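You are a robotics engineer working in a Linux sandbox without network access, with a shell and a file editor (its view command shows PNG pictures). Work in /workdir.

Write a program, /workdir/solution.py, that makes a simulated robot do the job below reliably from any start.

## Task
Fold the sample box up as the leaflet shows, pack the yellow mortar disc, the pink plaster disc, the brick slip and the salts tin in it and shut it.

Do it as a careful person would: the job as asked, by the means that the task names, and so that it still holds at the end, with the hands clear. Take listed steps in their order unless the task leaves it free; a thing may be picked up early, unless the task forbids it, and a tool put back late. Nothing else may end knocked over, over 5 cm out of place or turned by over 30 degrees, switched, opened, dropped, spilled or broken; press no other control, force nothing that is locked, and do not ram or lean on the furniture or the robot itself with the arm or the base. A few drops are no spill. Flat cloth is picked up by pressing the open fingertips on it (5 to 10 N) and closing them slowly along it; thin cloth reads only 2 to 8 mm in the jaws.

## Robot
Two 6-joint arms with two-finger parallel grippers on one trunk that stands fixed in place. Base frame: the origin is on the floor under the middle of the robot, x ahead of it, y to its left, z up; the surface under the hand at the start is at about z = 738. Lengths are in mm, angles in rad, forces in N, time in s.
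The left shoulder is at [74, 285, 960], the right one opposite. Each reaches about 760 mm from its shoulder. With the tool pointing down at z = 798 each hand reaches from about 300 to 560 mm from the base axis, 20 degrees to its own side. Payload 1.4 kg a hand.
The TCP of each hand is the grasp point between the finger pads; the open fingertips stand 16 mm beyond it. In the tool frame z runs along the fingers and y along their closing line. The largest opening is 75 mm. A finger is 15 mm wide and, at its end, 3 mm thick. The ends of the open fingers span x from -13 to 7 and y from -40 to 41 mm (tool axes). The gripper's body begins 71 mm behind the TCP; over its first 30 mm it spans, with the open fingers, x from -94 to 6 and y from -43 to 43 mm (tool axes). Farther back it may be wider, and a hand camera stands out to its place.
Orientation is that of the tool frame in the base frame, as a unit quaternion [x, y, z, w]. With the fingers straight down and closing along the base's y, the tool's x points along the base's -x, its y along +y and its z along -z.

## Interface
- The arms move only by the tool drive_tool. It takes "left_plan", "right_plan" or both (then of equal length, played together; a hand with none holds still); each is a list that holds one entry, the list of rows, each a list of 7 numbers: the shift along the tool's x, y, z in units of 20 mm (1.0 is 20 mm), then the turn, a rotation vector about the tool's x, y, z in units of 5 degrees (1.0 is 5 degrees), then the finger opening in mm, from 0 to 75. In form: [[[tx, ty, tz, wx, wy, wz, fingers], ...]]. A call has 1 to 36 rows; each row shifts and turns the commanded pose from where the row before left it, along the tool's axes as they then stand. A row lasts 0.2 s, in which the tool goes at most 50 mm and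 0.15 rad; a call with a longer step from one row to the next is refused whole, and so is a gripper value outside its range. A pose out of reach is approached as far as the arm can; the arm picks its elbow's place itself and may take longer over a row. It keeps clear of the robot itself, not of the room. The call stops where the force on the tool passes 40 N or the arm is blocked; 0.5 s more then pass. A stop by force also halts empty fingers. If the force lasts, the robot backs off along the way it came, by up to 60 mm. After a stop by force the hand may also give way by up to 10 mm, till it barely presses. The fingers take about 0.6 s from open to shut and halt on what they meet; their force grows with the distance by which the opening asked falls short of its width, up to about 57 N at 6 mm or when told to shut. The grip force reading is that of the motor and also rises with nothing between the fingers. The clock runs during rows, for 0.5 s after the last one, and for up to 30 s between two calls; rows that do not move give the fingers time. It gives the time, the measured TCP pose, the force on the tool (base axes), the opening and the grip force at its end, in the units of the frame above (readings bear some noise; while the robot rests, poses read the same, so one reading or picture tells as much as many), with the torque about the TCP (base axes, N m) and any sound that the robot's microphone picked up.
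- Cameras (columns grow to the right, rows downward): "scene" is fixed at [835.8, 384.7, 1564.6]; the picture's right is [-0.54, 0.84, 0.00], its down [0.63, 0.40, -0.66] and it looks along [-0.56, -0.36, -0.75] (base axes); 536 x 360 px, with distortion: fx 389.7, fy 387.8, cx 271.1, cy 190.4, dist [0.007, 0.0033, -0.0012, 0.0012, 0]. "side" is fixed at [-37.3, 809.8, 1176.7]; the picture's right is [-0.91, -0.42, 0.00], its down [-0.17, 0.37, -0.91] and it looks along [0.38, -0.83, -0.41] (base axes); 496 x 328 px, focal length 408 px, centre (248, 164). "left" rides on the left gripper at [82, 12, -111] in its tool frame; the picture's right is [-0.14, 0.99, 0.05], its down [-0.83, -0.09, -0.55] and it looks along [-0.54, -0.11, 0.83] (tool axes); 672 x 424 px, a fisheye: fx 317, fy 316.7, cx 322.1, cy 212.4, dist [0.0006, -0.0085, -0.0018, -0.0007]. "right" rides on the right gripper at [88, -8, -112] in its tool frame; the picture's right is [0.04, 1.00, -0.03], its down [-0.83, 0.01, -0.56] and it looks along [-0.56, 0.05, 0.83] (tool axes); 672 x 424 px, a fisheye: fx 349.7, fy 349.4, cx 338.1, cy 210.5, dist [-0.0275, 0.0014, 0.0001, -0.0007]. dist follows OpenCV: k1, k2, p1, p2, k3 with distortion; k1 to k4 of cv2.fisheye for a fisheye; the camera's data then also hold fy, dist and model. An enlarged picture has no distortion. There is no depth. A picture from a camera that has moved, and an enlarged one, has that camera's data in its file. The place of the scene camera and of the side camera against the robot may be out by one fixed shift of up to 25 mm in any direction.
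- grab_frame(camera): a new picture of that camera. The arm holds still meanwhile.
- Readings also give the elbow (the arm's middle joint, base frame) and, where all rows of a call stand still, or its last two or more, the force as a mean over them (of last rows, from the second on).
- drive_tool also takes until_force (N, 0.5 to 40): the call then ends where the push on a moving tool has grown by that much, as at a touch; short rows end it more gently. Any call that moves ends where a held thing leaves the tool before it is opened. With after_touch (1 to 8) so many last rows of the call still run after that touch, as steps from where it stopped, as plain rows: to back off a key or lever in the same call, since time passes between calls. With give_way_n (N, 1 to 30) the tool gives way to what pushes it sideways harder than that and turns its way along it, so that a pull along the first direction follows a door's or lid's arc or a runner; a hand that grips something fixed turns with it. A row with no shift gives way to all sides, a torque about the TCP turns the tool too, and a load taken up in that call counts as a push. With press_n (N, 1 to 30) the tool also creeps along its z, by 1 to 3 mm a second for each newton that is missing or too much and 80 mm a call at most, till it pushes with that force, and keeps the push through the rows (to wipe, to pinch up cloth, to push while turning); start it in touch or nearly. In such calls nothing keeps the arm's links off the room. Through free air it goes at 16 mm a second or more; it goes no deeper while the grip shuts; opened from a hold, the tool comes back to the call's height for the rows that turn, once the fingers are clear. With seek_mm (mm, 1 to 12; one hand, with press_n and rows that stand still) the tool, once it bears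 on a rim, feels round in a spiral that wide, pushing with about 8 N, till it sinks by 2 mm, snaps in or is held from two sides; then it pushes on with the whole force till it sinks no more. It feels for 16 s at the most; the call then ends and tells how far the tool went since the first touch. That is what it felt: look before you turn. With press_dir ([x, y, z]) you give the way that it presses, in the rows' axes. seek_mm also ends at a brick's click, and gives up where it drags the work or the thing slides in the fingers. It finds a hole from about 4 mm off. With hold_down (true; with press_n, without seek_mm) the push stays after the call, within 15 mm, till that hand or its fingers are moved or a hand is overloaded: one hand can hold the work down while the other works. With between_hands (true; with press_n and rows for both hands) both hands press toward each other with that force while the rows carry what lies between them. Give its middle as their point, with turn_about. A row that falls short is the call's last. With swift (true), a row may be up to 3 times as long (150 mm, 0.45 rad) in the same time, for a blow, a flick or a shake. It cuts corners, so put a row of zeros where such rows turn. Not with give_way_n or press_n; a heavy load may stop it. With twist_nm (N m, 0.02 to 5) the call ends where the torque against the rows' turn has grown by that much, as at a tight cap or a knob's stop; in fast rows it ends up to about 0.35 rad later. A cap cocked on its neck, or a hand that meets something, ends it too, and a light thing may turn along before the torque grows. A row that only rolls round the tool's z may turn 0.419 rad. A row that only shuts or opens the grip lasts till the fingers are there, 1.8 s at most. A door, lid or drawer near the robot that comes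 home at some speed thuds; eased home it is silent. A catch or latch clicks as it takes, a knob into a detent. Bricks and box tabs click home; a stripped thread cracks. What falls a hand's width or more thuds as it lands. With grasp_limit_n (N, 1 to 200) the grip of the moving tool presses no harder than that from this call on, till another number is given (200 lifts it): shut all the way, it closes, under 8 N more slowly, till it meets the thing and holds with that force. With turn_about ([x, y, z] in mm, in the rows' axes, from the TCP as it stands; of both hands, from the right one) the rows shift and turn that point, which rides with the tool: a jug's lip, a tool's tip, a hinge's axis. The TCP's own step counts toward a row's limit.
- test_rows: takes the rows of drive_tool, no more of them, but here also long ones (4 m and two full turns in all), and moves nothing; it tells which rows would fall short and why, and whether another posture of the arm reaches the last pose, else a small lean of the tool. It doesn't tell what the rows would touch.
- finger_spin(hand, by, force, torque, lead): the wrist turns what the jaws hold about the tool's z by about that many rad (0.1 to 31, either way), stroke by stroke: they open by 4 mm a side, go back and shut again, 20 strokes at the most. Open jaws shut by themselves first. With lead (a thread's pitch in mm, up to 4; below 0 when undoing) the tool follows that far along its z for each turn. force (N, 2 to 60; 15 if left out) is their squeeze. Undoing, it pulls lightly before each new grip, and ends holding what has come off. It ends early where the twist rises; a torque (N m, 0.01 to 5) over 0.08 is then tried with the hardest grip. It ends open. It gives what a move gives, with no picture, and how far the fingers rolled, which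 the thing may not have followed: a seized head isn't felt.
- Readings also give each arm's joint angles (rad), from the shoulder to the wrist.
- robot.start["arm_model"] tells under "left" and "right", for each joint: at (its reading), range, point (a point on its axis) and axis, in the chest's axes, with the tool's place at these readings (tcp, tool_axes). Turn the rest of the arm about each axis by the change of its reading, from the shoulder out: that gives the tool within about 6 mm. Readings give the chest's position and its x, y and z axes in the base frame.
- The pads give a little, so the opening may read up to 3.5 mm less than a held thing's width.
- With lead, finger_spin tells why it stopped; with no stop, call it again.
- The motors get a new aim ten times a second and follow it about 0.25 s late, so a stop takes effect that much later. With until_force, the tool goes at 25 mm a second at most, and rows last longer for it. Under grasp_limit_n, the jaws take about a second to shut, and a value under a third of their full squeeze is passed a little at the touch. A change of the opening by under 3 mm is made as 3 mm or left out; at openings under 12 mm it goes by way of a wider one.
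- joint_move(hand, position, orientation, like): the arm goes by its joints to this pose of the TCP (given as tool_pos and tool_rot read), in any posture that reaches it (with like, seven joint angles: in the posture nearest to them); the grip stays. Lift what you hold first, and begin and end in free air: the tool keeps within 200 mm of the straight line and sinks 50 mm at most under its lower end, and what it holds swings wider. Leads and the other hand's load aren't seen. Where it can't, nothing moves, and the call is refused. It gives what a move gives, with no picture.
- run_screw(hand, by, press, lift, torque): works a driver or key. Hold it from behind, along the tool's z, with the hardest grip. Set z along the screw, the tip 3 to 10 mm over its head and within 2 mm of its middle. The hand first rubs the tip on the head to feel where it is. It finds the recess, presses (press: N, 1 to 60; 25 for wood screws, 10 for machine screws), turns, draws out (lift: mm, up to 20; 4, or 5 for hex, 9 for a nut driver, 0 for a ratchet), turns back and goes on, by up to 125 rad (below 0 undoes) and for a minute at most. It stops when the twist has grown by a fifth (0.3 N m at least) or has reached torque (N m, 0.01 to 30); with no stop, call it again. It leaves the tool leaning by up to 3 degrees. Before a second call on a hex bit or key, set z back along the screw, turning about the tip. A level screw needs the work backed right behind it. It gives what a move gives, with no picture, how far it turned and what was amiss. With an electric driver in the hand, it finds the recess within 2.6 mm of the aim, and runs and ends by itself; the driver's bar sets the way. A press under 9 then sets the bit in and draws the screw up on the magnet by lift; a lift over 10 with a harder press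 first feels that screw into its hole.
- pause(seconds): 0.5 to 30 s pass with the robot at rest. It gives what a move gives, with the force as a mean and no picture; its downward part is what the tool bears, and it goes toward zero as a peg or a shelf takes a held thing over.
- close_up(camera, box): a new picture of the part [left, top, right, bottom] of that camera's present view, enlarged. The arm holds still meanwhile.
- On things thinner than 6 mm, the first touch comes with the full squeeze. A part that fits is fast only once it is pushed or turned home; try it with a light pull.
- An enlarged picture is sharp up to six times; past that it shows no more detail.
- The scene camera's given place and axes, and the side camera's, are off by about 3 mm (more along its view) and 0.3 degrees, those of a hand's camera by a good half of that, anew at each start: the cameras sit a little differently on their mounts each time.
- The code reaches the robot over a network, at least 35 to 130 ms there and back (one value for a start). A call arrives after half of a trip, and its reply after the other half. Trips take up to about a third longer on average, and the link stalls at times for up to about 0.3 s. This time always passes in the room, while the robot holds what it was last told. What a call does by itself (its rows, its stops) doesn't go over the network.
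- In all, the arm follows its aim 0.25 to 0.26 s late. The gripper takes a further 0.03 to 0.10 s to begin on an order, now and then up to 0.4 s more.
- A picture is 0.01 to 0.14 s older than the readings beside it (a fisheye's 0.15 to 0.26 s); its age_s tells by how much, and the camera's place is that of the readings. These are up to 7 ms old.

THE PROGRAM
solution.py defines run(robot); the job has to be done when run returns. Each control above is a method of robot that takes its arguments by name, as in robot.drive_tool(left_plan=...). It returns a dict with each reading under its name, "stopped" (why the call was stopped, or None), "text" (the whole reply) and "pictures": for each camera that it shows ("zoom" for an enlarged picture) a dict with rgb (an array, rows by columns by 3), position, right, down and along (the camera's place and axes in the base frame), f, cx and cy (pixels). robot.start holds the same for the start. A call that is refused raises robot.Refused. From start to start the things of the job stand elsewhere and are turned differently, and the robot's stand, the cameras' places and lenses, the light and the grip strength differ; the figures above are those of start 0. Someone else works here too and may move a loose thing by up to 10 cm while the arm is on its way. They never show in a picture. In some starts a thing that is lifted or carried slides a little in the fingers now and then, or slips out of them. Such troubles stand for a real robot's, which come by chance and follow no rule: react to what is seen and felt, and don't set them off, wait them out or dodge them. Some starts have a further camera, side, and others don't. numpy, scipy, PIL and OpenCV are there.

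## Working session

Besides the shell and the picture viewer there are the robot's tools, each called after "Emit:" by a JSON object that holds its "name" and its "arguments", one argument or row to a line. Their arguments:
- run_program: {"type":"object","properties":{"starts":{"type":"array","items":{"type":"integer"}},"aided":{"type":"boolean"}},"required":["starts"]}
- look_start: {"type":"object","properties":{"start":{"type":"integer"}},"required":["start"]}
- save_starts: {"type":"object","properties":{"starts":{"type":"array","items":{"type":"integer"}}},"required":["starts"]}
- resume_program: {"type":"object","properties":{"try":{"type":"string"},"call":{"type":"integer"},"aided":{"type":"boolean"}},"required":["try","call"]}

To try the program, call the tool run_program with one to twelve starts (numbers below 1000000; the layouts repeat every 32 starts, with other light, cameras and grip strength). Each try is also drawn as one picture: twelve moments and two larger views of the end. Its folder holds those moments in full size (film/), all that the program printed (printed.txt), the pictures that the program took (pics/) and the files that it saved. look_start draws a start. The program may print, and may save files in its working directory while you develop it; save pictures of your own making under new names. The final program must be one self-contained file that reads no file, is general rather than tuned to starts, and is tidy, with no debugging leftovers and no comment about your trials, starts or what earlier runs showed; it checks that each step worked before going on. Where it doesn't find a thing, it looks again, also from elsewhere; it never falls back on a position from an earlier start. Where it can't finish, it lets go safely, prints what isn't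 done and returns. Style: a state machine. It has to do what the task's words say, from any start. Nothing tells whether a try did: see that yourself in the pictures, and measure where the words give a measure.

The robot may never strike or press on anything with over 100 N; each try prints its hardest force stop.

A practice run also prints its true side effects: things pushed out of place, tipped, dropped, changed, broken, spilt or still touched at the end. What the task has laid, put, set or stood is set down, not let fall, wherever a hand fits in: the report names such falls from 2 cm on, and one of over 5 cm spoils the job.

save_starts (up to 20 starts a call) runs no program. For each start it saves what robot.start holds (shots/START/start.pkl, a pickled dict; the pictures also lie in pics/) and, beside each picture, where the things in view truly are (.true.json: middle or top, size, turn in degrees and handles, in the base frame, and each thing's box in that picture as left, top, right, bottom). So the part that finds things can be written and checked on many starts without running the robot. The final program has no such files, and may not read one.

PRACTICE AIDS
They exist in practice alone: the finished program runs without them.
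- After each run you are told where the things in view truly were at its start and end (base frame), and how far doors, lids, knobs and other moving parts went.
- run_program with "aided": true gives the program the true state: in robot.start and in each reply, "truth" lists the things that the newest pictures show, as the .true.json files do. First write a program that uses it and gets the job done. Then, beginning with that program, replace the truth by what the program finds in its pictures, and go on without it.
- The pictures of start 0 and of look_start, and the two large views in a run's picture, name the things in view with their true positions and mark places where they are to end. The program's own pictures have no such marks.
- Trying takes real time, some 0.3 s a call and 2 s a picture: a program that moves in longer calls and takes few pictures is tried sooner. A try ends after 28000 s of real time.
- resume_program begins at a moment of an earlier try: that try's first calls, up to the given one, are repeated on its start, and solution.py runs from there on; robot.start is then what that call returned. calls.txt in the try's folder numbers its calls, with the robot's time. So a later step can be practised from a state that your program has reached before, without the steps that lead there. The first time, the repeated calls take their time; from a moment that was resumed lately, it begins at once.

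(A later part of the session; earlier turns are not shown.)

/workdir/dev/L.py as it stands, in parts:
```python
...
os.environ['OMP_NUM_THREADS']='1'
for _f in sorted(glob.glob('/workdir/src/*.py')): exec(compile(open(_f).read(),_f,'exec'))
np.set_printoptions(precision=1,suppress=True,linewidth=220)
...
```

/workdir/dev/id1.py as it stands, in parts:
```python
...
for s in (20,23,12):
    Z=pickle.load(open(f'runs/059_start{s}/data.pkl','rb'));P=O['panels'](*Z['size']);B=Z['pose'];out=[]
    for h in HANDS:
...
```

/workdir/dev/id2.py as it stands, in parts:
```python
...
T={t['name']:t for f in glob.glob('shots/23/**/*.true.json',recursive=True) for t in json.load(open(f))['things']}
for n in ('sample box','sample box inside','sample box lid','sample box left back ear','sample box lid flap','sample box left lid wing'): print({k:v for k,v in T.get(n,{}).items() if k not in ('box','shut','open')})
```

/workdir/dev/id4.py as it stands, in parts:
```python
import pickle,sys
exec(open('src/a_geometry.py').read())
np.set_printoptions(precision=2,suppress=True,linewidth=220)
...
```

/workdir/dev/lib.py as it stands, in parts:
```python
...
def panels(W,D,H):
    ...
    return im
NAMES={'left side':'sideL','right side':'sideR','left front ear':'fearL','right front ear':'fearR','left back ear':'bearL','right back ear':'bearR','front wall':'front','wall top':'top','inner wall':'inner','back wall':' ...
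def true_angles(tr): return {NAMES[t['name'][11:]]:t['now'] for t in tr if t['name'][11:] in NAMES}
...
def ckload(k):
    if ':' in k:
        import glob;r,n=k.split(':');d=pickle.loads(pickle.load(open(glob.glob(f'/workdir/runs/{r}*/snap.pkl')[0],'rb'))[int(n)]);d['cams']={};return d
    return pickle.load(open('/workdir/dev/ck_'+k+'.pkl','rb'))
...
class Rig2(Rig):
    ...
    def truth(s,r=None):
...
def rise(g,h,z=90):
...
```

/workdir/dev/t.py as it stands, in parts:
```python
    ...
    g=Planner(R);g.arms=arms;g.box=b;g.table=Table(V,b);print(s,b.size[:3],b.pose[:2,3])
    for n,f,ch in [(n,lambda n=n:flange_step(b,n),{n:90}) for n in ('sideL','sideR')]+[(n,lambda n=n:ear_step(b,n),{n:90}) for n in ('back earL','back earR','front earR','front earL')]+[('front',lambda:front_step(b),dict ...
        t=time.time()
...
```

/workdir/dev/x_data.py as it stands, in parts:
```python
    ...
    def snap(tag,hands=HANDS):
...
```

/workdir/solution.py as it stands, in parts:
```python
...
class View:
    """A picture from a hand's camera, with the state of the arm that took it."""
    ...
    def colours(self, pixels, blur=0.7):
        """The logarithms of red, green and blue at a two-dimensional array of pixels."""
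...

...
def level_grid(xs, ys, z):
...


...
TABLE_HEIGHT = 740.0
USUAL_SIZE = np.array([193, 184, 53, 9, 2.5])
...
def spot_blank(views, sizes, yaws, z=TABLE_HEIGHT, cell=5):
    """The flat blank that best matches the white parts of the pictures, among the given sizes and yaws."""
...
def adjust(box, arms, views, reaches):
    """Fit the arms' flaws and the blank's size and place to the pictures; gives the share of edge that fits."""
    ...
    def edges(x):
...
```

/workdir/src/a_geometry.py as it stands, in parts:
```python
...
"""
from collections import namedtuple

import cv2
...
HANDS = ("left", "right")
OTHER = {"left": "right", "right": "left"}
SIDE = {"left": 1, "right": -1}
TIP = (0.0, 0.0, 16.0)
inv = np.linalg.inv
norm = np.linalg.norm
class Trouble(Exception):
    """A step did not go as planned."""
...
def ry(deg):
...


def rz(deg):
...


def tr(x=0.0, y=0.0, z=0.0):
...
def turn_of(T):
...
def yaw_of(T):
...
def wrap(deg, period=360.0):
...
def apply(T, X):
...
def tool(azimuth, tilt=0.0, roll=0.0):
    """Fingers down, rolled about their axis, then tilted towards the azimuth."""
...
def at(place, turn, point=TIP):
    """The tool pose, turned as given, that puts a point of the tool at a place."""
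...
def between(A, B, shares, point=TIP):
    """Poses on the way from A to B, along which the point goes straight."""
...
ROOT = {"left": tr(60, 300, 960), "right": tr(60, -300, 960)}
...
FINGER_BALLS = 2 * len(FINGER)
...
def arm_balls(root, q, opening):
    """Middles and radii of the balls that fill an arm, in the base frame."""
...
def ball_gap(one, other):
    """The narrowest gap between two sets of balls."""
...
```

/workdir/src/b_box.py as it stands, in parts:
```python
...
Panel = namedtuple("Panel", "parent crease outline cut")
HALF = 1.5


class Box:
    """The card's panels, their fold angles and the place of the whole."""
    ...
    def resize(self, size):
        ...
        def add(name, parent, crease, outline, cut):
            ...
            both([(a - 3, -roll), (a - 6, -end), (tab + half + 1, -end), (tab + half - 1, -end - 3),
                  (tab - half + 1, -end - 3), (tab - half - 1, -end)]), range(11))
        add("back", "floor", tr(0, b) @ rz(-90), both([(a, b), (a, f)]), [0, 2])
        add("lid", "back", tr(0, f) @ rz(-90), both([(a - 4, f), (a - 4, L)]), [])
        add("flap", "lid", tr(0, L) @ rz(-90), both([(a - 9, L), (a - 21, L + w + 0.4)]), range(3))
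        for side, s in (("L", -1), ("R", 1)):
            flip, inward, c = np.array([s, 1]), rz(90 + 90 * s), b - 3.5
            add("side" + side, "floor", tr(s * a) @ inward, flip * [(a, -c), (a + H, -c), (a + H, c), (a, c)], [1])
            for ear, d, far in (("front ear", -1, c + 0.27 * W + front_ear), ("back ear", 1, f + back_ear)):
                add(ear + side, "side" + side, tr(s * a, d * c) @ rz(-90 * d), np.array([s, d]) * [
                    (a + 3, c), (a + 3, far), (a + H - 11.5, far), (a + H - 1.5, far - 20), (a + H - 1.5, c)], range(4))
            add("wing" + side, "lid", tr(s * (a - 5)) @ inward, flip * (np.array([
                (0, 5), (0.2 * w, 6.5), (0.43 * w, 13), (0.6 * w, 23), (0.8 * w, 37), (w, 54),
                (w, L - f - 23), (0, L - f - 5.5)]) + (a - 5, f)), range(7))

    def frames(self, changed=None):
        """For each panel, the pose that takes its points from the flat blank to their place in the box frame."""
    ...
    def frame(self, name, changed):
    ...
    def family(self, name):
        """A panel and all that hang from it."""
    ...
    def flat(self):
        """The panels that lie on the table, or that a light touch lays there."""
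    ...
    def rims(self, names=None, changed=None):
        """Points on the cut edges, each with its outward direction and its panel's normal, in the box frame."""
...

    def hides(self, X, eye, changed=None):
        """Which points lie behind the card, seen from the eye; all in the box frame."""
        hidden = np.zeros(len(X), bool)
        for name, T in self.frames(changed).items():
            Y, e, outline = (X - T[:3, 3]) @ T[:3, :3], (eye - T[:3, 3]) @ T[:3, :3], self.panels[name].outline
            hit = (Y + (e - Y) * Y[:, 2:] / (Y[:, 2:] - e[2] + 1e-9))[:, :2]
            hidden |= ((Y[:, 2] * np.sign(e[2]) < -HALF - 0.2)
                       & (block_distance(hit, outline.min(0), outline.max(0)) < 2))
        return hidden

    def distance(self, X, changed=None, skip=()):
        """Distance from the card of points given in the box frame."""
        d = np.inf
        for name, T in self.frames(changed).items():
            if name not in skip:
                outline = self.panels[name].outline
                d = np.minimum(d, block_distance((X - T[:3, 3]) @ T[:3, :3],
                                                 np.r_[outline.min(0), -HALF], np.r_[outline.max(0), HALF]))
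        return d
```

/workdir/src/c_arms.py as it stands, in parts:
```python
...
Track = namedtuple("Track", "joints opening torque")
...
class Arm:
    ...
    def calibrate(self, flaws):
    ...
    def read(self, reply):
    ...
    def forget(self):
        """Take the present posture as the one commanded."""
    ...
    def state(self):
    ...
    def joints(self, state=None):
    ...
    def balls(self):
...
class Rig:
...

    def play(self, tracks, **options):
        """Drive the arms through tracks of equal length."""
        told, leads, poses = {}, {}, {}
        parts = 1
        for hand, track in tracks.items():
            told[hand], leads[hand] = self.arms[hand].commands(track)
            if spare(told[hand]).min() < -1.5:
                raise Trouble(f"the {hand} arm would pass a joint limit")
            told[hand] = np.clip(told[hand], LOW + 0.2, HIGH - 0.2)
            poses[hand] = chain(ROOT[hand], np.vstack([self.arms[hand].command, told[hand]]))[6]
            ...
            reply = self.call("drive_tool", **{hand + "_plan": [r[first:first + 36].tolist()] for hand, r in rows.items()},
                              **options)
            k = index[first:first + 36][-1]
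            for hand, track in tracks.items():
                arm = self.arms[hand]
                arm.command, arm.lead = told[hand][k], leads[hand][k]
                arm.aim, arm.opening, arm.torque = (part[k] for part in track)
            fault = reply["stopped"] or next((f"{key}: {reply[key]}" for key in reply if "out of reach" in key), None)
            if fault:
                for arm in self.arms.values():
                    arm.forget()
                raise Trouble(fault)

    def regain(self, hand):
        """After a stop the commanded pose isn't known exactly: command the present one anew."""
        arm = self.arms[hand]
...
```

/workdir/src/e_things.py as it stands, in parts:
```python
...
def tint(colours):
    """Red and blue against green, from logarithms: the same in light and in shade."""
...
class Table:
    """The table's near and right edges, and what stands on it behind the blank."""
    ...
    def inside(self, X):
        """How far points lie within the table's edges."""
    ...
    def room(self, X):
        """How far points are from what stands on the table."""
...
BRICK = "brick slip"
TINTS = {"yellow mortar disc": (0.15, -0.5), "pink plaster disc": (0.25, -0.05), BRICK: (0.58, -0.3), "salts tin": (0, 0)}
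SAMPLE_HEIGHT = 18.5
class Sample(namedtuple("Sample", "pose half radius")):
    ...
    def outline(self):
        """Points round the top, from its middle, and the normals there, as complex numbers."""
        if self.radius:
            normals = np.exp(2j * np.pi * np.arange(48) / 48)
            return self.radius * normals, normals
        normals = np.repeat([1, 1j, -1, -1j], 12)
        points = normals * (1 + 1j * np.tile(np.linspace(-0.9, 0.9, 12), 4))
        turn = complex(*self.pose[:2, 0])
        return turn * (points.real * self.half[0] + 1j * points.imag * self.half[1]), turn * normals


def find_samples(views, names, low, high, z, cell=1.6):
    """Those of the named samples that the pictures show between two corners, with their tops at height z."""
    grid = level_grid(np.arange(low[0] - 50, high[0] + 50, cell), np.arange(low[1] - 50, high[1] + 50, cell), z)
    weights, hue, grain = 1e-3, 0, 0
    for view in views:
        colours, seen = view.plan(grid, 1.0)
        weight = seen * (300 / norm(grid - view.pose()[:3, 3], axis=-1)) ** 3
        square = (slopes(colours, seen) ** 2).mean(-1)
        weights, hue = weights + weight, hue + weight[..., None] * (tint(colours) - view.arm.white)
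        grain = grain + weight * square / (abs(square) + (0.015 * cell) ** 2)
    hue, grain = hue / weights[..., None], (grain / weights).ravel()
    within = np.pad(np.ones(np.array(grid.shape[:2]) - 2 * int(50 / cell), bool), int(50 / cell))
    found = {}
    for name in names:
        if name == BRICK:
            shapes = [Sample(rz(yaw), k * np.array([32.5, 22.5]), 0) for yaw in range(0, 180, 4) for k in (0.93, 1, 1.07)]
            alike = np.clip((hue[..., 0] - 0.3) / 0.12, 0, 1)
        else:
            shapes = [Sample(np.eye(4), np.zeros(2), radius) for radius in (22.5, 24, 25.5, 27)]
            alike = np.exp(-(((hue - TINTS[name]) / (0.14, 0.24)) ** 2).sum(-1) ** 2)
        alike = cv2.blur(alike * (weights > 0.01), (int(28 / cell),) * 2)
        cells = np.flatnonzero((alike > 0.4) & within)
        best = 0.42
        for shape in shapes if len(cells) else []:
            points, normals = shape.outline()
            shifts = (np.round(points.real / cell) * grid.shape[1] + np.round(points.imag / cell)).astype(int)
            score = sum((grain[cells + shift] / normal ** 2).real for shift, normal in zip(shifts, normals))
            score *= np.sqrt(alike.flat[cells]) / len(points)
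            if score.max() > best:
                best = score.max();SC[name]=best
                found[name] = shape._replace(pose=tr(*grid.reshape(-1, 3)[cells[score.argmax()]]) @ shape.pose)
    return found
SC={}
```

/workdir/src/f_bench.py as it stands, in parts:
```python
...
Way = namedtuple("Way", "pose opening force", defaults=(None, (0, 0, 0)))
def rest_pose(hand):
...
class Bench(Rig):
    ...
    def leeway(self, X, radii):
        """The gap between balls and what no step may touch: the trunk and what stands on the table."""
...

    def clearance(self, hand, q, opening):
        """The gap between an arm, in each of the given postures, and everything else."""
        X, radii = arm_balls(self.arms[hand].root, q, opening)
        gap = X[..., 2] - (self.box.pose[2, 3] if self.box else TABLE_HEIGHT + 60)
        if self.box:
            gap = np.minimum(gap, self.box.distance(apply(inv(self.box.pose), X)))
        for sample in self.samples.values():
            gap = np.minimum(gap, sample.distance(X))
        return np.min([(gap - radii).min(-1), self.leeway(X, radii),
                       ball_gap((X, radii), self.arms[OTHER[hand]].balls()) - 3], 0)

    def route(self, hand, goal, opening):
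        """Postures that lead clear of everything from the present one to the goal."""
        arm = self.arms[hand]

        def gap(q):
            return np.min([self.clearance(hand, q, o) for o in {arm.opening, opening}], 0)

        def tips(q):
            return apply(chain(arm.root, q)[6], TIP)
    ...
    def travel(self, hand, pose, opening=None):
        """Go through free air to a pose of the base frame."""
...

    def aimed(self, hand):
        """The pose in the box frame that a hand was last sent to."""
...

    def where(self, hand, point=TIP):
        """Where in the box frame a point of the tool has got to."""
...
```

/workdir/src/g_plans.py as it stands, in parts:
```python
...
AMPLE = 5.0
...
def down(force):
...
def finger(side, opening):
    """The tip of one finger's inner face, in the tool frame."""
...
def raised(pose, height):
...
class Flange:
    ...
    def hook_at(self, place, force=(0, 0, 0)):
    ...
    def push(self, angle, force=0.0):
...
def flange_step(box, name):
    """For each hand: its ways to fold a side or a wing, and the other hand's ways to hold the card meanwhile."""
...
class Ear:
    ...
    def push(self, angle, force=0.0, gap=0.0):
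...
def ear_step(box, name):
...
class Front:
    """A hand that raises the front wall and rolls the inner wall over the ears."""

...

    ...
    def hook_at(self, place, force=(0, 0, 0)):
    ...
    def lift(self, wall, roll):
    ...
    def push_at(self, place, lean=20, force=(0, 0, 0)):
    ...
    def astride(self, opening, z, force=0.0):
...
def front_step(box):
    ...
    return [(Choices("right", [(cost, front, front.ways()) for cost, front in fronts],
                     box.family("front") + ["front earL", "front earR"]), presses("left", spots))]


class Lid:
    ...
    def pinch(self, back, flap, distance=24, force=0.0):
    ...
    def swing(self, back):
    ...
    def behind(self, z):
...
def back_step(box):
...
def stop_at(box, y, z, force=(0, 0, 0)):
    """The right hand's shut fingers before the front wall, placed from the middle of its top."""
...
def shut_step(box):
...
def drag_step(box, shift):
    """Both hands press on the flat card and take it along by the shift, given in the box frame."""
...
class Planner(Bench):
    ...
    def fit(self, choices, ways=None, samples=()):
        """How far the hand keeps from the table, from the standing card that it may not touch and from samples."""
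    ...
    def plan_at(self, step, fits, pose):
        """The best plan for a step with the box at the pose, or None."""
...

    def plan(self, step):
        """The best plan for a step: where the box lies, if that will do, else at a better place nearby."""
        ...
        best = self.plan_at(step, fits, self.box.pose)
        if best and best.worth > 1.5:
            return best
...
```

```bash
cd /workdir && for r in 052 053 055 056 057; do echo "== $r"; awk '/^def main/{p=1} p' runs/${r}_start0/solution.py | grep -v '^def run' | grep -v 'a=g.W/2' | head -24 | cut -c1-300; done; cat runs/038_start0/printed.txt | cut -c1-200 | head -20; cat runs/058_start0/calls.txt | tail -3 | cut -c1-200
```

```text
== 052
def main(robot):
    g=Rig2(robot,'049:553');g.B=g.Tt.copy()
    P=lambda p,l:links(g.P,{'back':p,'lid':l})['lid']
    R=rx(-45)@tool(0,10)
    E=lambda p,l:at(apply(P(p,l),[10,L,-1.5]),R,(0,-5,-4))
    g.move([at([-60,f,200],tool(-90,0)),at([-60,L-60,200],tool(-90,20)),(at([20,L+40,180],R),0),at([10,L+25,10],R)])
    let_go(g,'right',90)
    for c,az,d,az2 in (((455,-254),0,(38,32),0),((371,-262),84,(38,-35),90),((247,-174),40,(-38,32),0),((307,-386),0,(-38,-33),60)):
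        t=14 if d[0]>0 else 0;p=apply(inv(g.B),[*c,742]);T=lambda z:at([p[0],p[1],z],ry(-t)@tool(az,0));U=lambda z:at([*d,z],ry(-t)@tool(az2,0))
        g.move(right=[(T(90),75),(T(3),75)]);g.move(right=(T(3),0),hold=4,grasp_limit_n=15);sh(g,'right','grip',cams=['right'])
        o=g.last['right_opening']
        g.move(right=[T(90),U(90),U(6)]);g.move(right=[(U(6),min(75,o+12))],hold=2);rise(g,'right',90)
    Rh=tool(0,38);G=at([-a+36,-b+3,33],Rh);back=lambda d:G@frame(p=(0,0,-d))
    g.move(right=[(back(70),36),(G,36),(G,0)],hold=2,grasp_limit_n=200);sh(g,'right','hold',cams=['right','scene'])
    for ps in ((7,15,30),(45,60),(70,)):
        g.move([E(p,0) for p in ps],v=12)
    Q=lambda p,l,d:at(apply(P(p,l),[10,f+d,-4]),R)
    for p,l,d in ((75,0,60),(92,0,40),(92,10,60),(92,25,80),(92,40,100),(92,55,110)):
        g.move(Q(p,l,d),v=12);sh(g,'left',(p,l),cams=['right','scene'])
    g.move(right=(G,24),hold=2);g.move(right=[back(60),frame(p=(0,-70,10))@back(60),at([0,-b-90,110],tool(40,25))])
    for p,l,d in ((92,60,110),(92,70,110),(92,80,110),(92,90,110)):
        g.move(Q(p,l,d),v=12);sh(g,'left',(p,l),cams=['right','scene'])
    g.move((Q(92,90,110),0,(0,0,-12)));sh(g,'left','press',cams=['right','scene'])
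    rise(g,'left',170);g.call('pause',seconds=5);sh(g,'left','off',cams=['right','scene'])
== 053
def main(robot):
    g=Rig2(robot,'052:583');g.B=g.Tt.copy()
    R=tool(0,10)
    g.move([at([0,L+30,120],R)])
    for y,z,F in ((25,25,0),(38,2,6)):
        g.move([at([0,L-35,110],R),at([0,L-35,45],R),at([0,L-10,30],R),at([0,L+20,28],R),(at([0,L+y,z],R),0,(0,0,-F))],v=10,hold=10);sh(g,'left','open',cams=['left','scene'])
        g.move([at([0,L+20,40],R),at([0,L-15,60],R),at([0,L-25,110],R)],v=10);sh(g,'left','off',cams=['left','scene'])
== 055
def main(robot):
    g=Rig2(robot,'053:596');g.B=g.Tt.copy()
    P=lambda p,l:links(g.P,{'back':p,'lid':l})['lid']
    R=rx(-45)@tool(0,10);C=['right','scene']
    Fl=lambda t:at(apply(links(g.P,{'flap':t})['flap'],[0,L+w,-1.5]),R,(0,-5,2)) if t<55 else at(apply(links(g.P,{'flap':t})['flap'],[0,L+36,-4]),R)
    g.move([at([0,L+75,90],R),at([0,L+60,8],R)]);g.move([Fl(t) for t in (25,40,50)]+[at([0,L+10,44],R),at([0,L-8,44],R),(at([0,L-22,40],R),0,(0,-3,0))],v=10,hold=2);sh(g,'left','flap',cams=['left']);g.move([Fl(90),Fl(60),at([0,L+50,50],R),at([0,L+40,120],R)]);sh(g,'left','off',cams=['left'])
    Rw=tool(-90,42);G=at([5-a,f+70,24],Rw)
    g.move([(at([5-a,f+75,110],Rw),40),(at([5-a,f+75,65],Rw),40),(G,40),(G,0)],hold=3,grasp_limit_n=20)
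    g.move([at(apply(P(p,0),[5-a,f+75,30]),rx(.45*p)@Rw,(0,0,8)) for p in range(10,81,10)],v=12);sh(g,'left','up',cams=C)
    g.move([(g.aimed('left'),40)],hold=3,grasp_limit_n=200);sh(g,'left','off',cams=C)
    E=lambda p,l:at(apply(P(p,l),[10,L,-1.5]),R,(0,-5,-4))
    g.move([at([-60,f+20,220],tool(-90,10)),at([-60,L-60,220],tool(-90,20)),(at([20,L+50,200],R),0),at([10,L+45,15],R)])
    for ps in ((7,15,30),(45,60),(70,)):
        g.move([E(p,0) for p in ps],v=12)
    Q=lambda p,l,d:at(apply(P(p,l),[10,f+d,-4]),R)
    for p,l,d in ((75,0,60),(92,0,50),(92,10,80),(92,20,105)):
        g.move(Q(p,l,d),v=12);sh(g,'left',(p,l),cams=C)
    G=g.aimed('right');back=lambda d:G@frame(p=(0,0,-d));Rg=rx(25)@tool(0,10)
    g.move(right=(G,24),hold=2);g.move(right=[back(60),frame(p=(0,-70,10))@back(60),(at([0,-b-70,H+40],Rg),0)])
    for p,l,d in ((92,35,110),(92,50,110),(92,66,110)):
        g.move(Q(p,l,d),v=12);sh(g,'left',(p,l),cams=C);g.B=g.Tt.copy()
    for y,z in ((-10,36),(3,30),(14,26)):
        g.move(right=at([0,-b+y,H+z],Rg,(0,3,16)),v=8);sh(g,'right',y,cams=C)
    for l,z in ((72,14),(78,5)):
== 056
def main(robot):
    g=Rig2(robot,'053:596');g.B=g.Tt.copy()
    P=lambda p,l:links(g.P,{'back':p,'lid':l})['lid']
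    R=rx(-45)@tool(0,10);C=['right','scene']
    Fl=lambda t,r=25,t2=None:at(apply(links(g.P,{'flap':t})['flap'],[0,L+r,0]),rx((t2 or t)-90)@tool(0,10))
    g.move([(Fl(45,110),25),Fl(28,60,38),Fl(28,25,38),(Fl(34,25,38),0)],hold=3,grasp_limit_n=20);g.move([Fl(t) for t in (45,60,80,100,120)],hold=2);sh(g,'left','flap',cams=['left']);g.move([Fl(90),Fl(65),(Fl(65),30)],hold=3);g.move(Fl(65,120));sh(g,'left','off',cams=['left'])
    Rw=tool(-90,42);G=at([5-a,f+70,24],Rw)
    g.move([(at([5-a,f+75,110],Rw),40),(at([5-a,f+75,65],Rw),40),(G,40),(G,0)],hold=3,grasp_limit_n=20)
    g.move([at(apply(P(p,0),[5-a,f+75,30]),rx(.45*p)@Rw,(0,0,8)) for p in range(10,81,10)],v=12);sh(g,'left','up',cams=C)
    g.move([(g.aimed('left'),40)],hold=3,grasp_limit_n=200);sh(g,'left','off',cams=C)
    E=lambda p,l:at(apply(P(p,l),[10,L,-1.5]),R,(0,-5,-4))
    g.move([at([-60,f+20,220],tool(-90,10)),at([-60,L-60,220],tool(-90,20)),(at([20,L+50,200],R),0),at([10,L+45,15],R)])
    for ps in ((7,15,30),(45,60),(70,)):
        g.move([E(p,0) for p in ps],v=12)
    Q=lambda p,l,d:at(apply(P(p,l),[10,f+d,-4]),R)
    for p,l,d in ((75,0,60),(92,0,50),(92,10,80),(92,20,105),(90,8,110)):
        g.move(Q(p,l,d),v=12);sh(g,'left',(p,l),cams=C)
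    G=g.aimed('right');back=lambda d:G@frame(p=(0,0,-d));Rg=rx(35)@tool(0,10)
    g.move(right=(G,24),hold=2);g.move(right=[back(60),frame(p=(0,-70,10))@back(60),(at([0,-b-60,H+20],Rg),0),at([5,-b-20,H-14],Rg),at([5,-b-4,H-14],Rg)])
    for p,l,d in ((92,35,110),(92,50,110),(92,66,110)):
        g.move(Q(p,l,d),v=12);sh(g,'left',(p,l),cams=C);g.B=g.Tt.copy()
    g.move(right=[at([0,-b-30,H-10],Rg),at([0,-b-55,H+10],Rg),at([0,-b-45,H+45],Rg)])
    for y,z in ((-10,36),(3,30),(14,26)):
        g.move(right=at([0,-b+y,H+z],Rg,(0,3,16)),v=8);sh(g,'right',y,cams=C)
== 057
def main(robot):
    g=Rig2(robot,'056:643');g.B=g.Tt.copy()
    P=lambda p,l:links(g.P,{'back':p,'lid':l})['lid']
    R=rx(-45)@tool(0,10);C=['right','scene'];Rg=rx(35)@tool(0,10)
    Q=lambda p,l,d:at(apply(P(p,l),[10,f+d,-4]),R)
    for y,z in ((-5,34),(5,32),(14,30),(14,28),(14,28)):
        g.move(right=(at([0,-b+y,H+z],Rg),0,np.clip(g.force('right'),-7,7)*[0,1,.5]),v=8);sh(g,'right',y,cams=C)
    F=g.force('right')*[0,1,0]
    for l,z in ((73,16),(79,6)):
        g.move(Q(92,l,110),(at([0,-b+13,H+z],Rg),0,F),v=5);sh(g,'left',l,cams=C);g.show('',['right'])
    g.move(right=[at([0,-b-40,H+15],Rg),at([0,-b-70,H+40],Rg)]);sh(g,'right','away',cams=C)
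    g.move([Q(92,90,110),(Q(92,90,110),0,(0,0,-12))],v=6);sh(g,'left','press',cams=C)
    rise(g,'left',170);g.call('pause',seconds=5);sh(g,'left','off',cams=C)
    g.call('pause',seconds=20);sh(g,'left','off',cams=C)
339 open o=22.4 gf=0.0: r[-2.6 -84.1 14.7] e[-2.6 0.4 -4.3] F[-0.1 -0.7 4.4] box[1 3 0] -0/0 inner=109
341 shut o=8.7 gf=21.1: r[-2.2 -83.7 16.3] e[-2.2 0.8 -2.7] F[-0.1 -0.7 3.8] box[1 3 0] -0/0 inner=110
343 15 o=8.7 gf=21.0: r[-3.1 -85.6 13.8] e[-3.1 -1.1 -3.2] F[0.4 -0.1 -15.6] box[1 3 0] -0/0 
345 25 o=9.1 gf=21.8: r[-3.9 -85.7 11.6] e[-3.9 -1.2 -5.4] F[0.2 -0.3 -25.1] box[1 3 0] -0/0 top=79 inner=102
{'heard': 'click, click'}
347 33 o=9.1 gf=21.7: r[-8.5 -87.3 4.8] e[-8.5 -2.8 -12.2] F[-0.5 -0.7 -30.1] box[1 3 0] -0/0 top=80 inner=100
350 open o=22.0 gf=0.1: r[-1.9 -84.7 13.4] e[-1.9 -0.2 1.4] F[0.7 0.1 -3.6] box[1 3 0] -0/0 
353 open o=22.0 gf=0.1: r[-2.8 -85.8 12.4] e[-2.8 -1.3 -6.6] F[-0.2 -0.4 5.1] box[1 3 0] -0/0 
355 shut o=8.7 gf=23.6: r[-2.1 -85.6 15.7] e[-2.1 -1.1 -3.3] F[-0.1 -0.3 3.9] box[1 2 0] -0/0 inner=100
357 15 o=8.7 gf=23.6: r[-3.5 -85.9 13.1] e[-3.5 -1.4 -3.9] F[0.3 -0.1 -15.1] box[1 2 0] -0/0 
359 25 o=8.7 gf=23.5: r[-4.2 -86.4 11.6] e[-4.2 -1.9 -5.4] F[0.1 -0.3 -24.5] box[1 2 0] -0/0 
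361 33 o=8.7 gf=24.0: r[-8.8 -88.3 5.6] e[-8.8 -3.8 -11.4] F[-0.5 -0.6 -30.4] box[1 2 0] -0/0 
364 open o=22.0 gf=0.0: r[-0.6 -84.3 13.5] e[-0.6 0.2 1.5] F[0.4 0. -3. ] box[1 2 0] -0/0 
367 off o=60.0 gf=0.0: r[-0.5 -84.2 107.1] e[-0.5 0.3 -2.9] F[0.1 -0.1 2.5] box[1 2 0] -0/0 
678 1267.5 s pause
679 1267.7 s grab_frame
680 1267.8 s grab_frame
```

View /workdir/runs/058_start0/film.png

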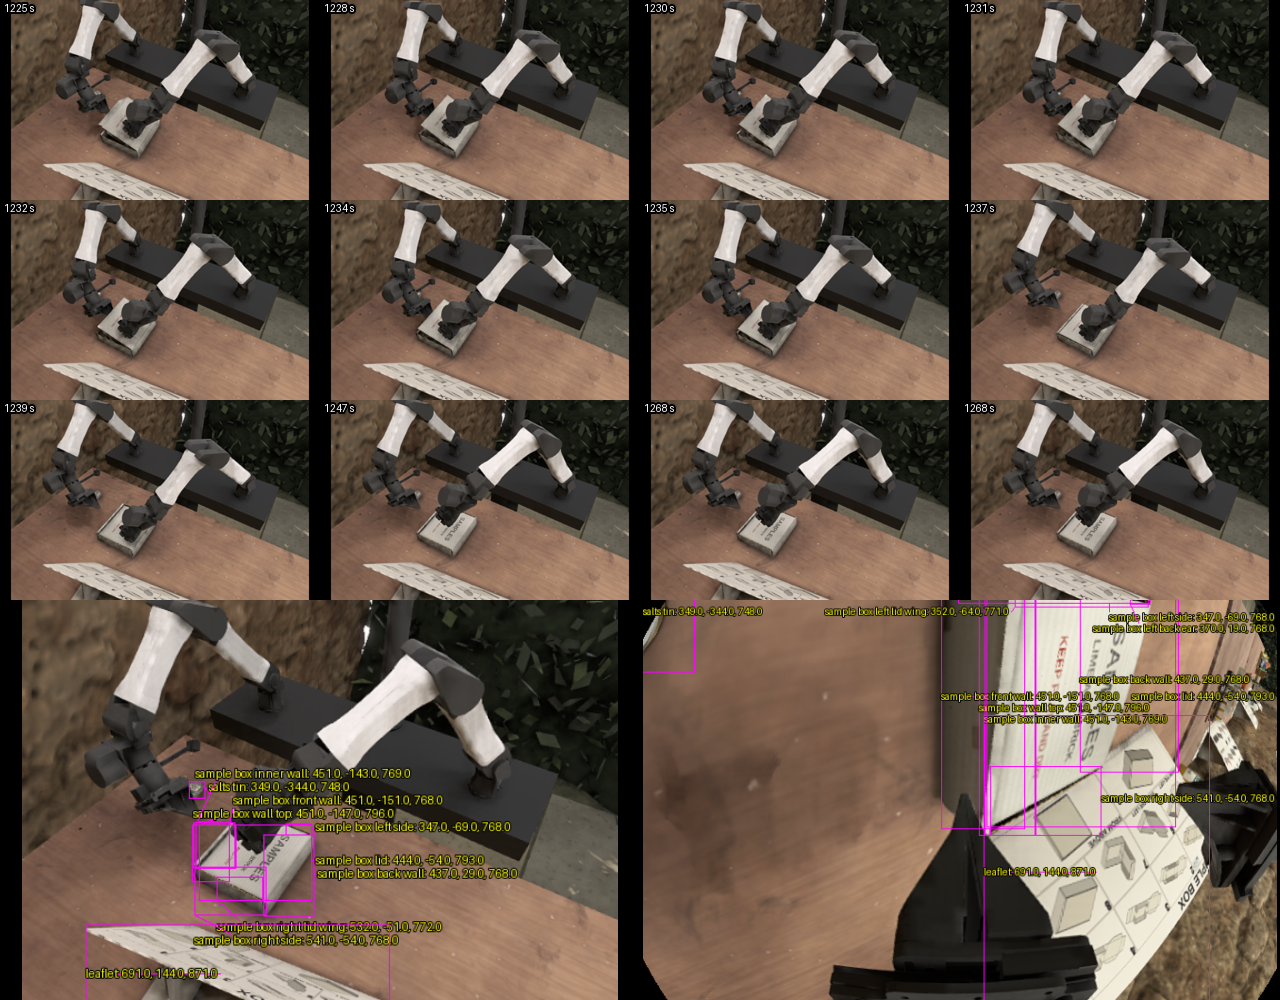

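```bash
cd /workdir && cat runs/*/printed.txt | grep -i -E "stop|held|slip" | cut -c1-260 | sed -E 's/[0-9.-]+/N/g' | sort | uniq -c | sort -rn | head; grep -n "class Rig2" -A28 dev/rig.py | cut -c1-220 | head -60; cat runs/035_start0/printed.txt | tail -16 | cut -c1-200
```

```text
      6 {'stops so far': 'N, the hardest at N N'}
      4 (N, N){'stops so far': 'N, the hardest at N N'}
      2 [{'name': 'sample box', 'centre': [N, N, N], 'size': [N, N, N], 'yaw': N, 'tilt': N, 'foot_top_z': [N, N]}, {'name': 'yellow mortar disc', 'centre': [N, N, N], 'size': [N, N, N], 'yaw': N, 'tilt': N, '
      1 {'stops so far': 'N, the hardest at N N', 'stopped in row N (left hand)': 'the force on the tool passed its limit at N N (the readings are from after the stop); the commanded pose is now the measured one'}
      1 {'stopped in row N (right hand)': 'the held thing left the tool; the commanded pose is now the measured one'}
      1 {'left hand out of reach, approached as far as the arm can': "row N (row N: the arm would meet the robot's body; short by N mm and N rad)", 'stops so far': 'N, the hardest at N N'}
      1 left hand would fall short: row N, N (row N: joint N at its end (N is at the shoulder); short by N mm and N rad; no clear posture reaches the last pose from here) dict_keys(['stopped', 'text', 'left hand would fall short', 'truth', 'pictures'])
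      1 chest axes: [[N, N, N], [N, N, N], [N, N, N]] dict_keys(['stopped', 'text', 'clock', 'left_tool_pos', 'left_tool_rot', 'left_wrist_force', 'left_mean force', 'left_torque', 'left_opening', 'left_grip_force', 'left_joint angles', 'left_elbow',
      1 STOPPED stopped in row N (right hand): the held thing left the tool; the commanded pose is now the measured one
      1 STOPPED stopped in row N (left hand): the force on the tool passed its limit at N N (the readings are from after the stop); the commanded pose is now the measured one
31:class Rig2(Rig):
32-    def __init__(s,robot,load=None):
33-        s.r=robot;s.last=robot.start;s.cams=dict(robot.start['pictures']);s.n=0;s.ang={}
34-        if load: s.__dict__.update(ckload(load))
35-        else: s.arm={h:Arm(h,s.last) for h in BASE}
36-        if load:
37-            A={}
38-            for h,d in s.arm.items(): A[h]=Arm(h,s.last);A[h].__dict__.update(d)
39-            s.arm=A
40-        s.truth()
41-    def snap(s):
42-        d={k:v for k,v in s.__dict__.items() if k not in ('r','cams')};d['arm']={h:a.__dict__ for h,a in s.arm.items()};d['last']={k:v for k,v in s.last.items() if k!='pictures'};SNAP[s.n]=pickle.dumps(d);SNAP['g']=s
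43-    def save(s,name):
44-        s.call('pause',seconds=0.5)
45-        d={k:v for k,v in s.__dict__.items() if k!='r'};d['arm']={h:a.__dict__ for h,a in s.arm.items()}
46-        pickle.dump(d,open('/workdir/dev/ck_'+name+'.pkl','wb'));print('saved',name,'call',s.n)
47-    def call(s,name,**kw):
48-        s.snap();r=getattr(s.r,name)(**kw);s.n+=1
49-        if 'clock' in r and 'left_tool_pos' in r:
50-            s.last=r
51-            for a in s.arm.values(): a.read(r)
52-        s.truth(r);return r
53-    def truth(s,r=None):
54-        tr=(r or s.last).get('truth',[]);s.ang.update(true_angles(tr));s.seen=true_angles(tr)
55-        s.things={**getattr(s,'things',{}),**{t['name']:t for t in tr}}
56-        for t in tr:
57-            if t['name']=='sample box':
58-                s.Tt=frame(rz(t['yaw']),t['centre']);s.tilt=t['tilt']
59-                if not hasattr(s,'P'):
299 touch o=63.8 gf=2.2: r[-1.1 -143.4 1.7] e[-1.1 -2.6 0.2] F[0.2 0.9 -5.2] fearR=86
301 press o=63.8 gf=2.9: r[-5.6 -144.5 -1.6] e[-5.6 -2.7 -3.1] F[-0.6 -0.2 -24.5] 
303 lift o=55.9 gf=9.4: r[-3.2 -146.1 2.8] e[-3.2 0.2 -2.1] F[-0. 0.2 -24. ] top=18 inner=23
306 open o=74.9 gf=0.0: r[-2.8 -142.3 6.8] e[-2.8 -0.5 -1.2] F[0.3 -0.2 1.7] top=3 inner=6
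313 (65, 25) o=74.9 gf=0.5: r[0.8 -112.1 106.1] e[0.8 3.5 2.3] F[-0.8 1.2 1.7] front=65 top=13 inner=15 sideR=91 fearR=88
315 rel o=74.9 gf=0.0: r[-1.5 -214.6 99.5] e[-1.5 -0.6 -0.5] F[-0.2 -0. 3.2] front=29 top=6 inner=9 fearR=86
318 up o=43.7 gf=0.0: r[-1.3 -101.2 87. ] e[-1.3 -9.2 -3.8] F[-0.4 1.4 0.7] front=75 top=11 inner=13 fearR=89
320 30 o=43.7 gf=0.0: r[-1. -76.9 87.7] e[-1. -9.4 0.8] F[0.9 3. -2.3] front=90 fearR=90
322 60 o=43.3 gf=0.0: r[-1.2 -67.2 81.7] e[-1.2 -12.8 7.9] F[1.5 5.1 -6.5] top=24 inner=22
324 90 o=43.7 gf=0.1: r[-1.3 -56.6 65.6] e[-1.3 -7.1 9.8] F[1.5 3.9 -5.5] top=59
326 40.78530272392541 o=43.7 gf=0.0: r[1.6 -47.2 57.1] e[1.6 -0.2 16.3] F[0.8 2.8 -6.7] top=70 inner=26
328 22.785302723925412 o=43.7 gf=0.2: r[2.8 -43.8 35.7] e[2.8 3.2 12.9] F[0.2 1.3 -4.5] top=94 inner=28
330 30 o=30.0 gf=2.3: r[3.7 -76.1 34.4] e[3.7 -0.6 13.6] F[1.1 0.7 -6.4] top=98 inner=39
332 18 o=18.2 gf=6.0: r[3.7 -82. 33.8] e[3.7 -0.5 13. ] F[0.8 0.7 -4.3] inner=60
334 0 o=16.0 gf=47.9: r[3.7 -82.8 34.1] e[3.7 2.7 13.3] F[1. 0.2 -4.8] top=91 inner=71
338 off o=40.3 gf=0.0: r[-3.2 -82.9 109.2] e[-3.2 2.6 -0.8] F[0. -0.7 3.1] fearL=90 front=52 top=53 inner=34 fearR=88
```

```bash
cd /workdir && cat > src/h_watch.py <<'E'
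# --------------------------------------------------------------------------
# Keeping the things in view
# --------------------------------------------------------------------------

# x, y, z, azimuth, tilt and roll of the left hand; the right hand mirrors it.
SURVEY_POSES = ((300, 250, 980, 0, 0, 0), (330, 230, 1000, -5, 28, 0), (330, 230, 980, 0, 10, -80),
                (330, 230, 980, 0, 10, 80), (240, 140, 950, -20, -8, 0))


class Watcher(Planner):
    """Finds the things, and finds them again after each step."""

    def park(self):
        for hand in sorted(HANDS, key=lambda hand: -SIDE[hand] * self.arms[hand].pose()[1, 3]):
            self.travel(hand, rest_pose(hand))

    def arrive(self, ways):
        """Bring hands to ways of the base frame; a hand that is in the way goes to rest first."""
        def gap(hand):
            arm, way = self.arms[hand], ways[hand]
            return ball_gap(arm_balls(arm.root, arm.reach(way.pose)[0], way.opening), self.arms[OTHER[hand]].balls())

        order = sorted(ways, key=gap, reverse=True)
        if gap(order[0]) < 40:
            self.travel(OTHER[order[0]], rest_pose(OTHER[order[0]]))
        for hand in order:
            self.travel(hand, ways[hand].pose, ways[hand].opening)

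    def look_round(self):
        self.park()
        views = []
        for x, y, z, azimuth, tilt, roll in SURVEY_POSES:
            for hand, s in SIDE.items():
                self.travel(hand, at((x, s * y, z), tool(s * azimuth, tilt, s * roll)), 75)
            views += self.look()
        return views

    def look_closely(self, hand, count=7):
        """Pictures of the flat blank's edges from near by, in postures as unlike each other as can be."""
        arm, uniform = self.arms[hand], self.random.uniform
        self.travel(OTHER[hand], rest_pose(OTHER[hand]))
        spots = apply(self.box.pose, 0.9 * self.random.choice(self.box.rims()[0], 400) + (0, 0, 65))
        poses = at(spots, tool(uniform(-90, 30, 400) * SIDE[hand], uniform(-15, 35, 400), uniform(-90, 90, 400)))
        q, margin = arm.reach(poses)
        unlike = np.where((margin > 6) & (self.clearance(hand, q, 75.0) > 35), 1000 + margin, 0)
        views = []
        for _ in range(min(count, (unlike > 0).sum())):
            k = unlike.argmax()
            self.travel(hand, poses[k], 75)
            views += self.look([hand])
            unlike = np.minimum(unlike, norm((q - q[k]) * (2, 2, 2, 1, 2, 0.5), axis=1))
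        return views

    def fit_blank(self, box, views, reaches):
        share = adjust(box, self.arms, views, reaches)
        for arm in self.arms.values():
            if share < 0.55:
                arm.calibrate(np.zeros(30))
            arm.aim = arm.joints()
        if share < 0.55:
            raise Trouble("the flat box isn't found")
        card = apply(box.pose, level_grid(np.linspace(-box.a, box.a, 20), np.linspace(-box.b, box.L, 40), HALF))
        for arm in self.arms.values():
            plans = [view.plan(card) for view in views if view.arm is arm]
            arm.white = np.median(tint(np.vstack([colours[seen] for colours, seen in plans])), 0)
        self.box, self.table = box, Table(views, box)

    def find_all(self):
        """Find the flat blank, the table and the samples, and learn the arms' flaws on the way."""
        self.box = None
        views = self.look_round()
        box = spot_blank(views, [USUAL_SIZE * k for k in (0.93, 1, 1.07)], range(-90, 91, 4))
        self.fit_blank(box, views, (40, 40, 30, 30, 20, 20, 12, 12, 8, 5, 3, 3))
        self.samples = self.samples_in(views, TINTS, (430, -150), (330, 480))
        for hand in HANDS:
            views += self.look_closely(hand)
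        self.fit_blank(box, views, (16, 12, 8, 5, 3, 3))

    def samples_in(self, views, names, middle, reach):
        middle = np.asarray(middle)[:2]
        return find_samples(views, names, middle - reach, middle + reach, self.table)

    def vantage(self, hand, target, distance=210, azimuth=0):
        """A pose from which a hand's camera looks down on a point of the base frame."""
        azimuths, tilts, scales = (v.ravel() for v in np.meshgrid(range(-75, 76, 15), range(-20, 51, 10), (1, 0.8, 1.2)))
        poses = at(target, tool(azimuths, tilts), (0, 0, 0))
        poses[:, :3, 3] -= distance * scales[:, None] * poses[:, :3, 2]
        q, margin = self.arms[hand].reach(poses)
        worth = (np.minimum(np.minimum(margin, (self.clearance(hand, q, 75.0, alone=True) - 20) / 3), AMPLE)
                 - abs(azimuths - azimuth) / 60 - abs(tilts + 10) / 20 - 4 * abs(scales - 1))
        return Way(poses[worth.argmax()], 75)

    def observe(self, names=(), reach=20):
        """Look at the box with both hands: where it lies, and how far the named panels are folded."""
        for azimuth in (0, 40):
            box = self.box
            ys = {"left": max(170, apply(box.frame("lid", {}), (0, box.f + 40, 0))[1]), "right": -50}
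            self.arrive({hand: self.vantage(hand, apply(box.pose, (0, y, 0)), azimuth=-SIDE[hand] * azimuth)
                         for hand, y in ys.items()})
            views = self.look()
            if self.track(views, names, reach) or self.track(views, names, 120):
                return
        raise Trouble("the box isn't found")

    def glance(self):
        """Make sure, from where the hands are, that the box still lies where it was seen."""
        before = self.box.pose
        found = self.track(self.look(), (), 10)
        if not found or norm(apply(before, (0, 80, 0)) - apply(self.box.pose, (0, 80, 0))) > 7:
            raise Trouble("the box isn't where it was")

    def seek(self, name):
        """Find a sample that isn't where it was."""
        if name in self.samples:
            place = self.samples[name].pose[:3, 3]
            hand = "left" if place[1] > 100 else "right"
            self.arrive({hand: self.vantage(hand, place, 240)})
            found = self.samples_in(self.look([hand]), [name], place, 140)
            if found:
                return self.samples.update(found)
        found = self.samples_in(self.look_round(), [name], (430, -150), (330, 480))
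        if not found:
            raise Trouble(f"the {name} isn't found")
        self.samples.update(found)


E
cat > src/i_carry.py <<'E'
# --------------------------------------------------------------------------
# Moving the samples
# --------------------------------------------------------------------------

Grip = namedtuple("Grip", "worth hand pose opening")
GRASP = (-2.0, 0.0, 9.0)


class Carrier(Watcher):
    """Takes the samples from place to place."""

    def grips(self, name):
        """The ways to take a sample by its sides, the best first."""
        sample = self.samples[name]
        if sample.radius:
            sides = [(azimuth, 2 * sample.radius) for azimuth in range(-180, 180, 15)]
        else:
            sides = [(yaw_of(sample.pose) + 90 * k, 2 * sample.half[1 - k % 2]) for k in range(4)]
        grips = []
        for tilt in (-20, -10, 0, 10, 20, 30, 38, 46):
            height = 3.5 + 7 * np.cos(np.radians(tilt)) + 9 * np.sin(np.radians(abs(tilt)))
            for azimuth, width in sides:
                pose = at(apply(sample.pose, (0, 0, height - SAMPLE_HEIGHT)), tool(azimuth, tilt), GRASP)
                opening = min(75, width + 18)
                for hand, arm in self.arms.items():
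                    q, margin = arm.reach(np.array([pose, tr(0, 0, 45) @ pose]))
                    if margin.min() > 0 and opening > width + 7:
                        worth = min(margin.min(), self.clearance(hand, q, opening, alone=True, fingers=6).min(), AMPLE)
                        if worth > 0:
                            grips.append(Grip(worth - abs(tilt) / 20 - 2 * (width > 58), hand, pose, opening))
        return sorted(grips, key=lambda grip: -grip.worth)

    def carrying_way(self, sample, grip, goal):
        """Tool poses that take a sample from its grip to the goal, no higher than is needed; None if there are none."""
        arm = self.arms[grip.hand]
        change = inv(grip.pose) @ goal
        count = int(max(norm(change[:3, 3]) / 12, norm(turn_of(change)) / 5)) + 2
        level = between(grip.pose, goal, np.linspace(0, 1, count), GRASP)
        heights = np.array([16, 36, self.box.H + 14])
        poses = np.array([tr(0, 0, z) @ level for z in heights])
        q, margin = arm.reach(poses)
        rim = apply(poses[:, :, None] @ inv(grip.pose), sample.foot())
        free = ((self.clearance(grip.hand, q, grip.opening - 14, alone=True) > 3) & (margin > 0)
                & (self.distance(rim).min(-1) > np.minimum(10, 3 * np.minimum(range(count), range(count)[::-1]) - 2)))
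        steps = np.pad(free.argmax(0), 2, mode="edge")
        steps = np.max([steps[k:k + count] for k in range(5)], 0)
        return poses[steps, range(count)] if free[steps, range(count)].all() else None

    def plan_carry(self, name, places, costs):
        """The best grip on a sample that takes it to one of the places: the grip, the way and the tool's last pose."""
        sample, options = self.samples[name], []
        grips = self.grips(name)
        with self.without(name):
            for grip in grips[:40]:
                goals = places @ inv(sample.pose) @ grip.pose
                arm = self.arms[grip.hand]
                q, margin = arm.reach(goals)
                worth = np.where(margin > 1, np.minimum(margin, AMPLE), -99) - costs - abs(q[:, 5] - arm.reach(grip.pose)[0][5]) / 200
                best = np.argsort(-worth)[:60]
                gaps = self.clearance(grip.hand, q[best], grip.opening - 8, alone=True, fingers=6)
                options += [(grip.worth + worth[k] + min(gap, AMPLE), grip, goals[k])
                            for k, gap in zip(best, gaps) if gap > 0 and margin[k] > 1]
            for _, grip, goal in sorted(options, key=lambda option: -option[0])[:80]:
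                way = self.carrying_way(sample, grip, goal)
                if way is not None:
                    return grip, way, goal
        return None

    def carry(self, name, places, costs):
        """Set a sample down at one of the places. Tells whether the hands found a way to do that."""
        for _ in range(4):
            plan = self.plan_carry(name, places, costs)
            if not plan:
                return False
            grip, way, goal = plan
            self.travel(OTHER[grip.hand], rest_pose(OTHER[grip.hand]))
            self.travel(grip.hand, tr(0, 0, 45) @ grip.pose, 75)
            before = self.samples[name]
            seen = self.samples_in(self.look([grip.hand]), [name], before.pose[:3, 3], 25).get(name)
            if not seen:
                self.seek(name)
                continue
            self.samples[name] = seen
            turn = wrap(yaw_of(seen.pose) - yaw_of(before.pose), 180)
            if norm(seen.pose[:3, 3] - before.pose[:3, 3]) < 4 and abs(turn) < 7:
                self.transfer(name, grip, way, goal)
                return True
        raise Trouble(f"the {name} doesn't keep its place")

    def transfer(self, name, grip, way, goal):
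        hand, arm, sample, to_box = grip.hand, self.arms[grip.hand], self.samples[name], inv(self.box.pose)
        self.move({hand: [Way(to_box @ tr(0, 0, z) @ grip.pose, grip.opening) for z in (22, 0)]}, step=10, hold=1)
        self.move({hand: [Way(to_box @ grip.pose, 0)]}, hold=4, grasp_limit_n=18)
        if arm.gap < 32:
            raise Trouble(f"the fingers missed the {name}")
        try:
            self.move({hand: [Way(to_box @ T, 0) for T in way]}, step=14, point=GRASP)
            self.move({hand: [Way(to_box @ goal, 0), Way(to_box @ goal, 0, down(2))]}, step=8, hold=1)
        finally:
            pose = arm.pose() @ inv(grip.pose) @ sample.pose
            self.samples[name] = sample._replace(pose=tr(*pose[:2, 3], sample.pose[2, 3]) @ rz(yaw_of(pose)))
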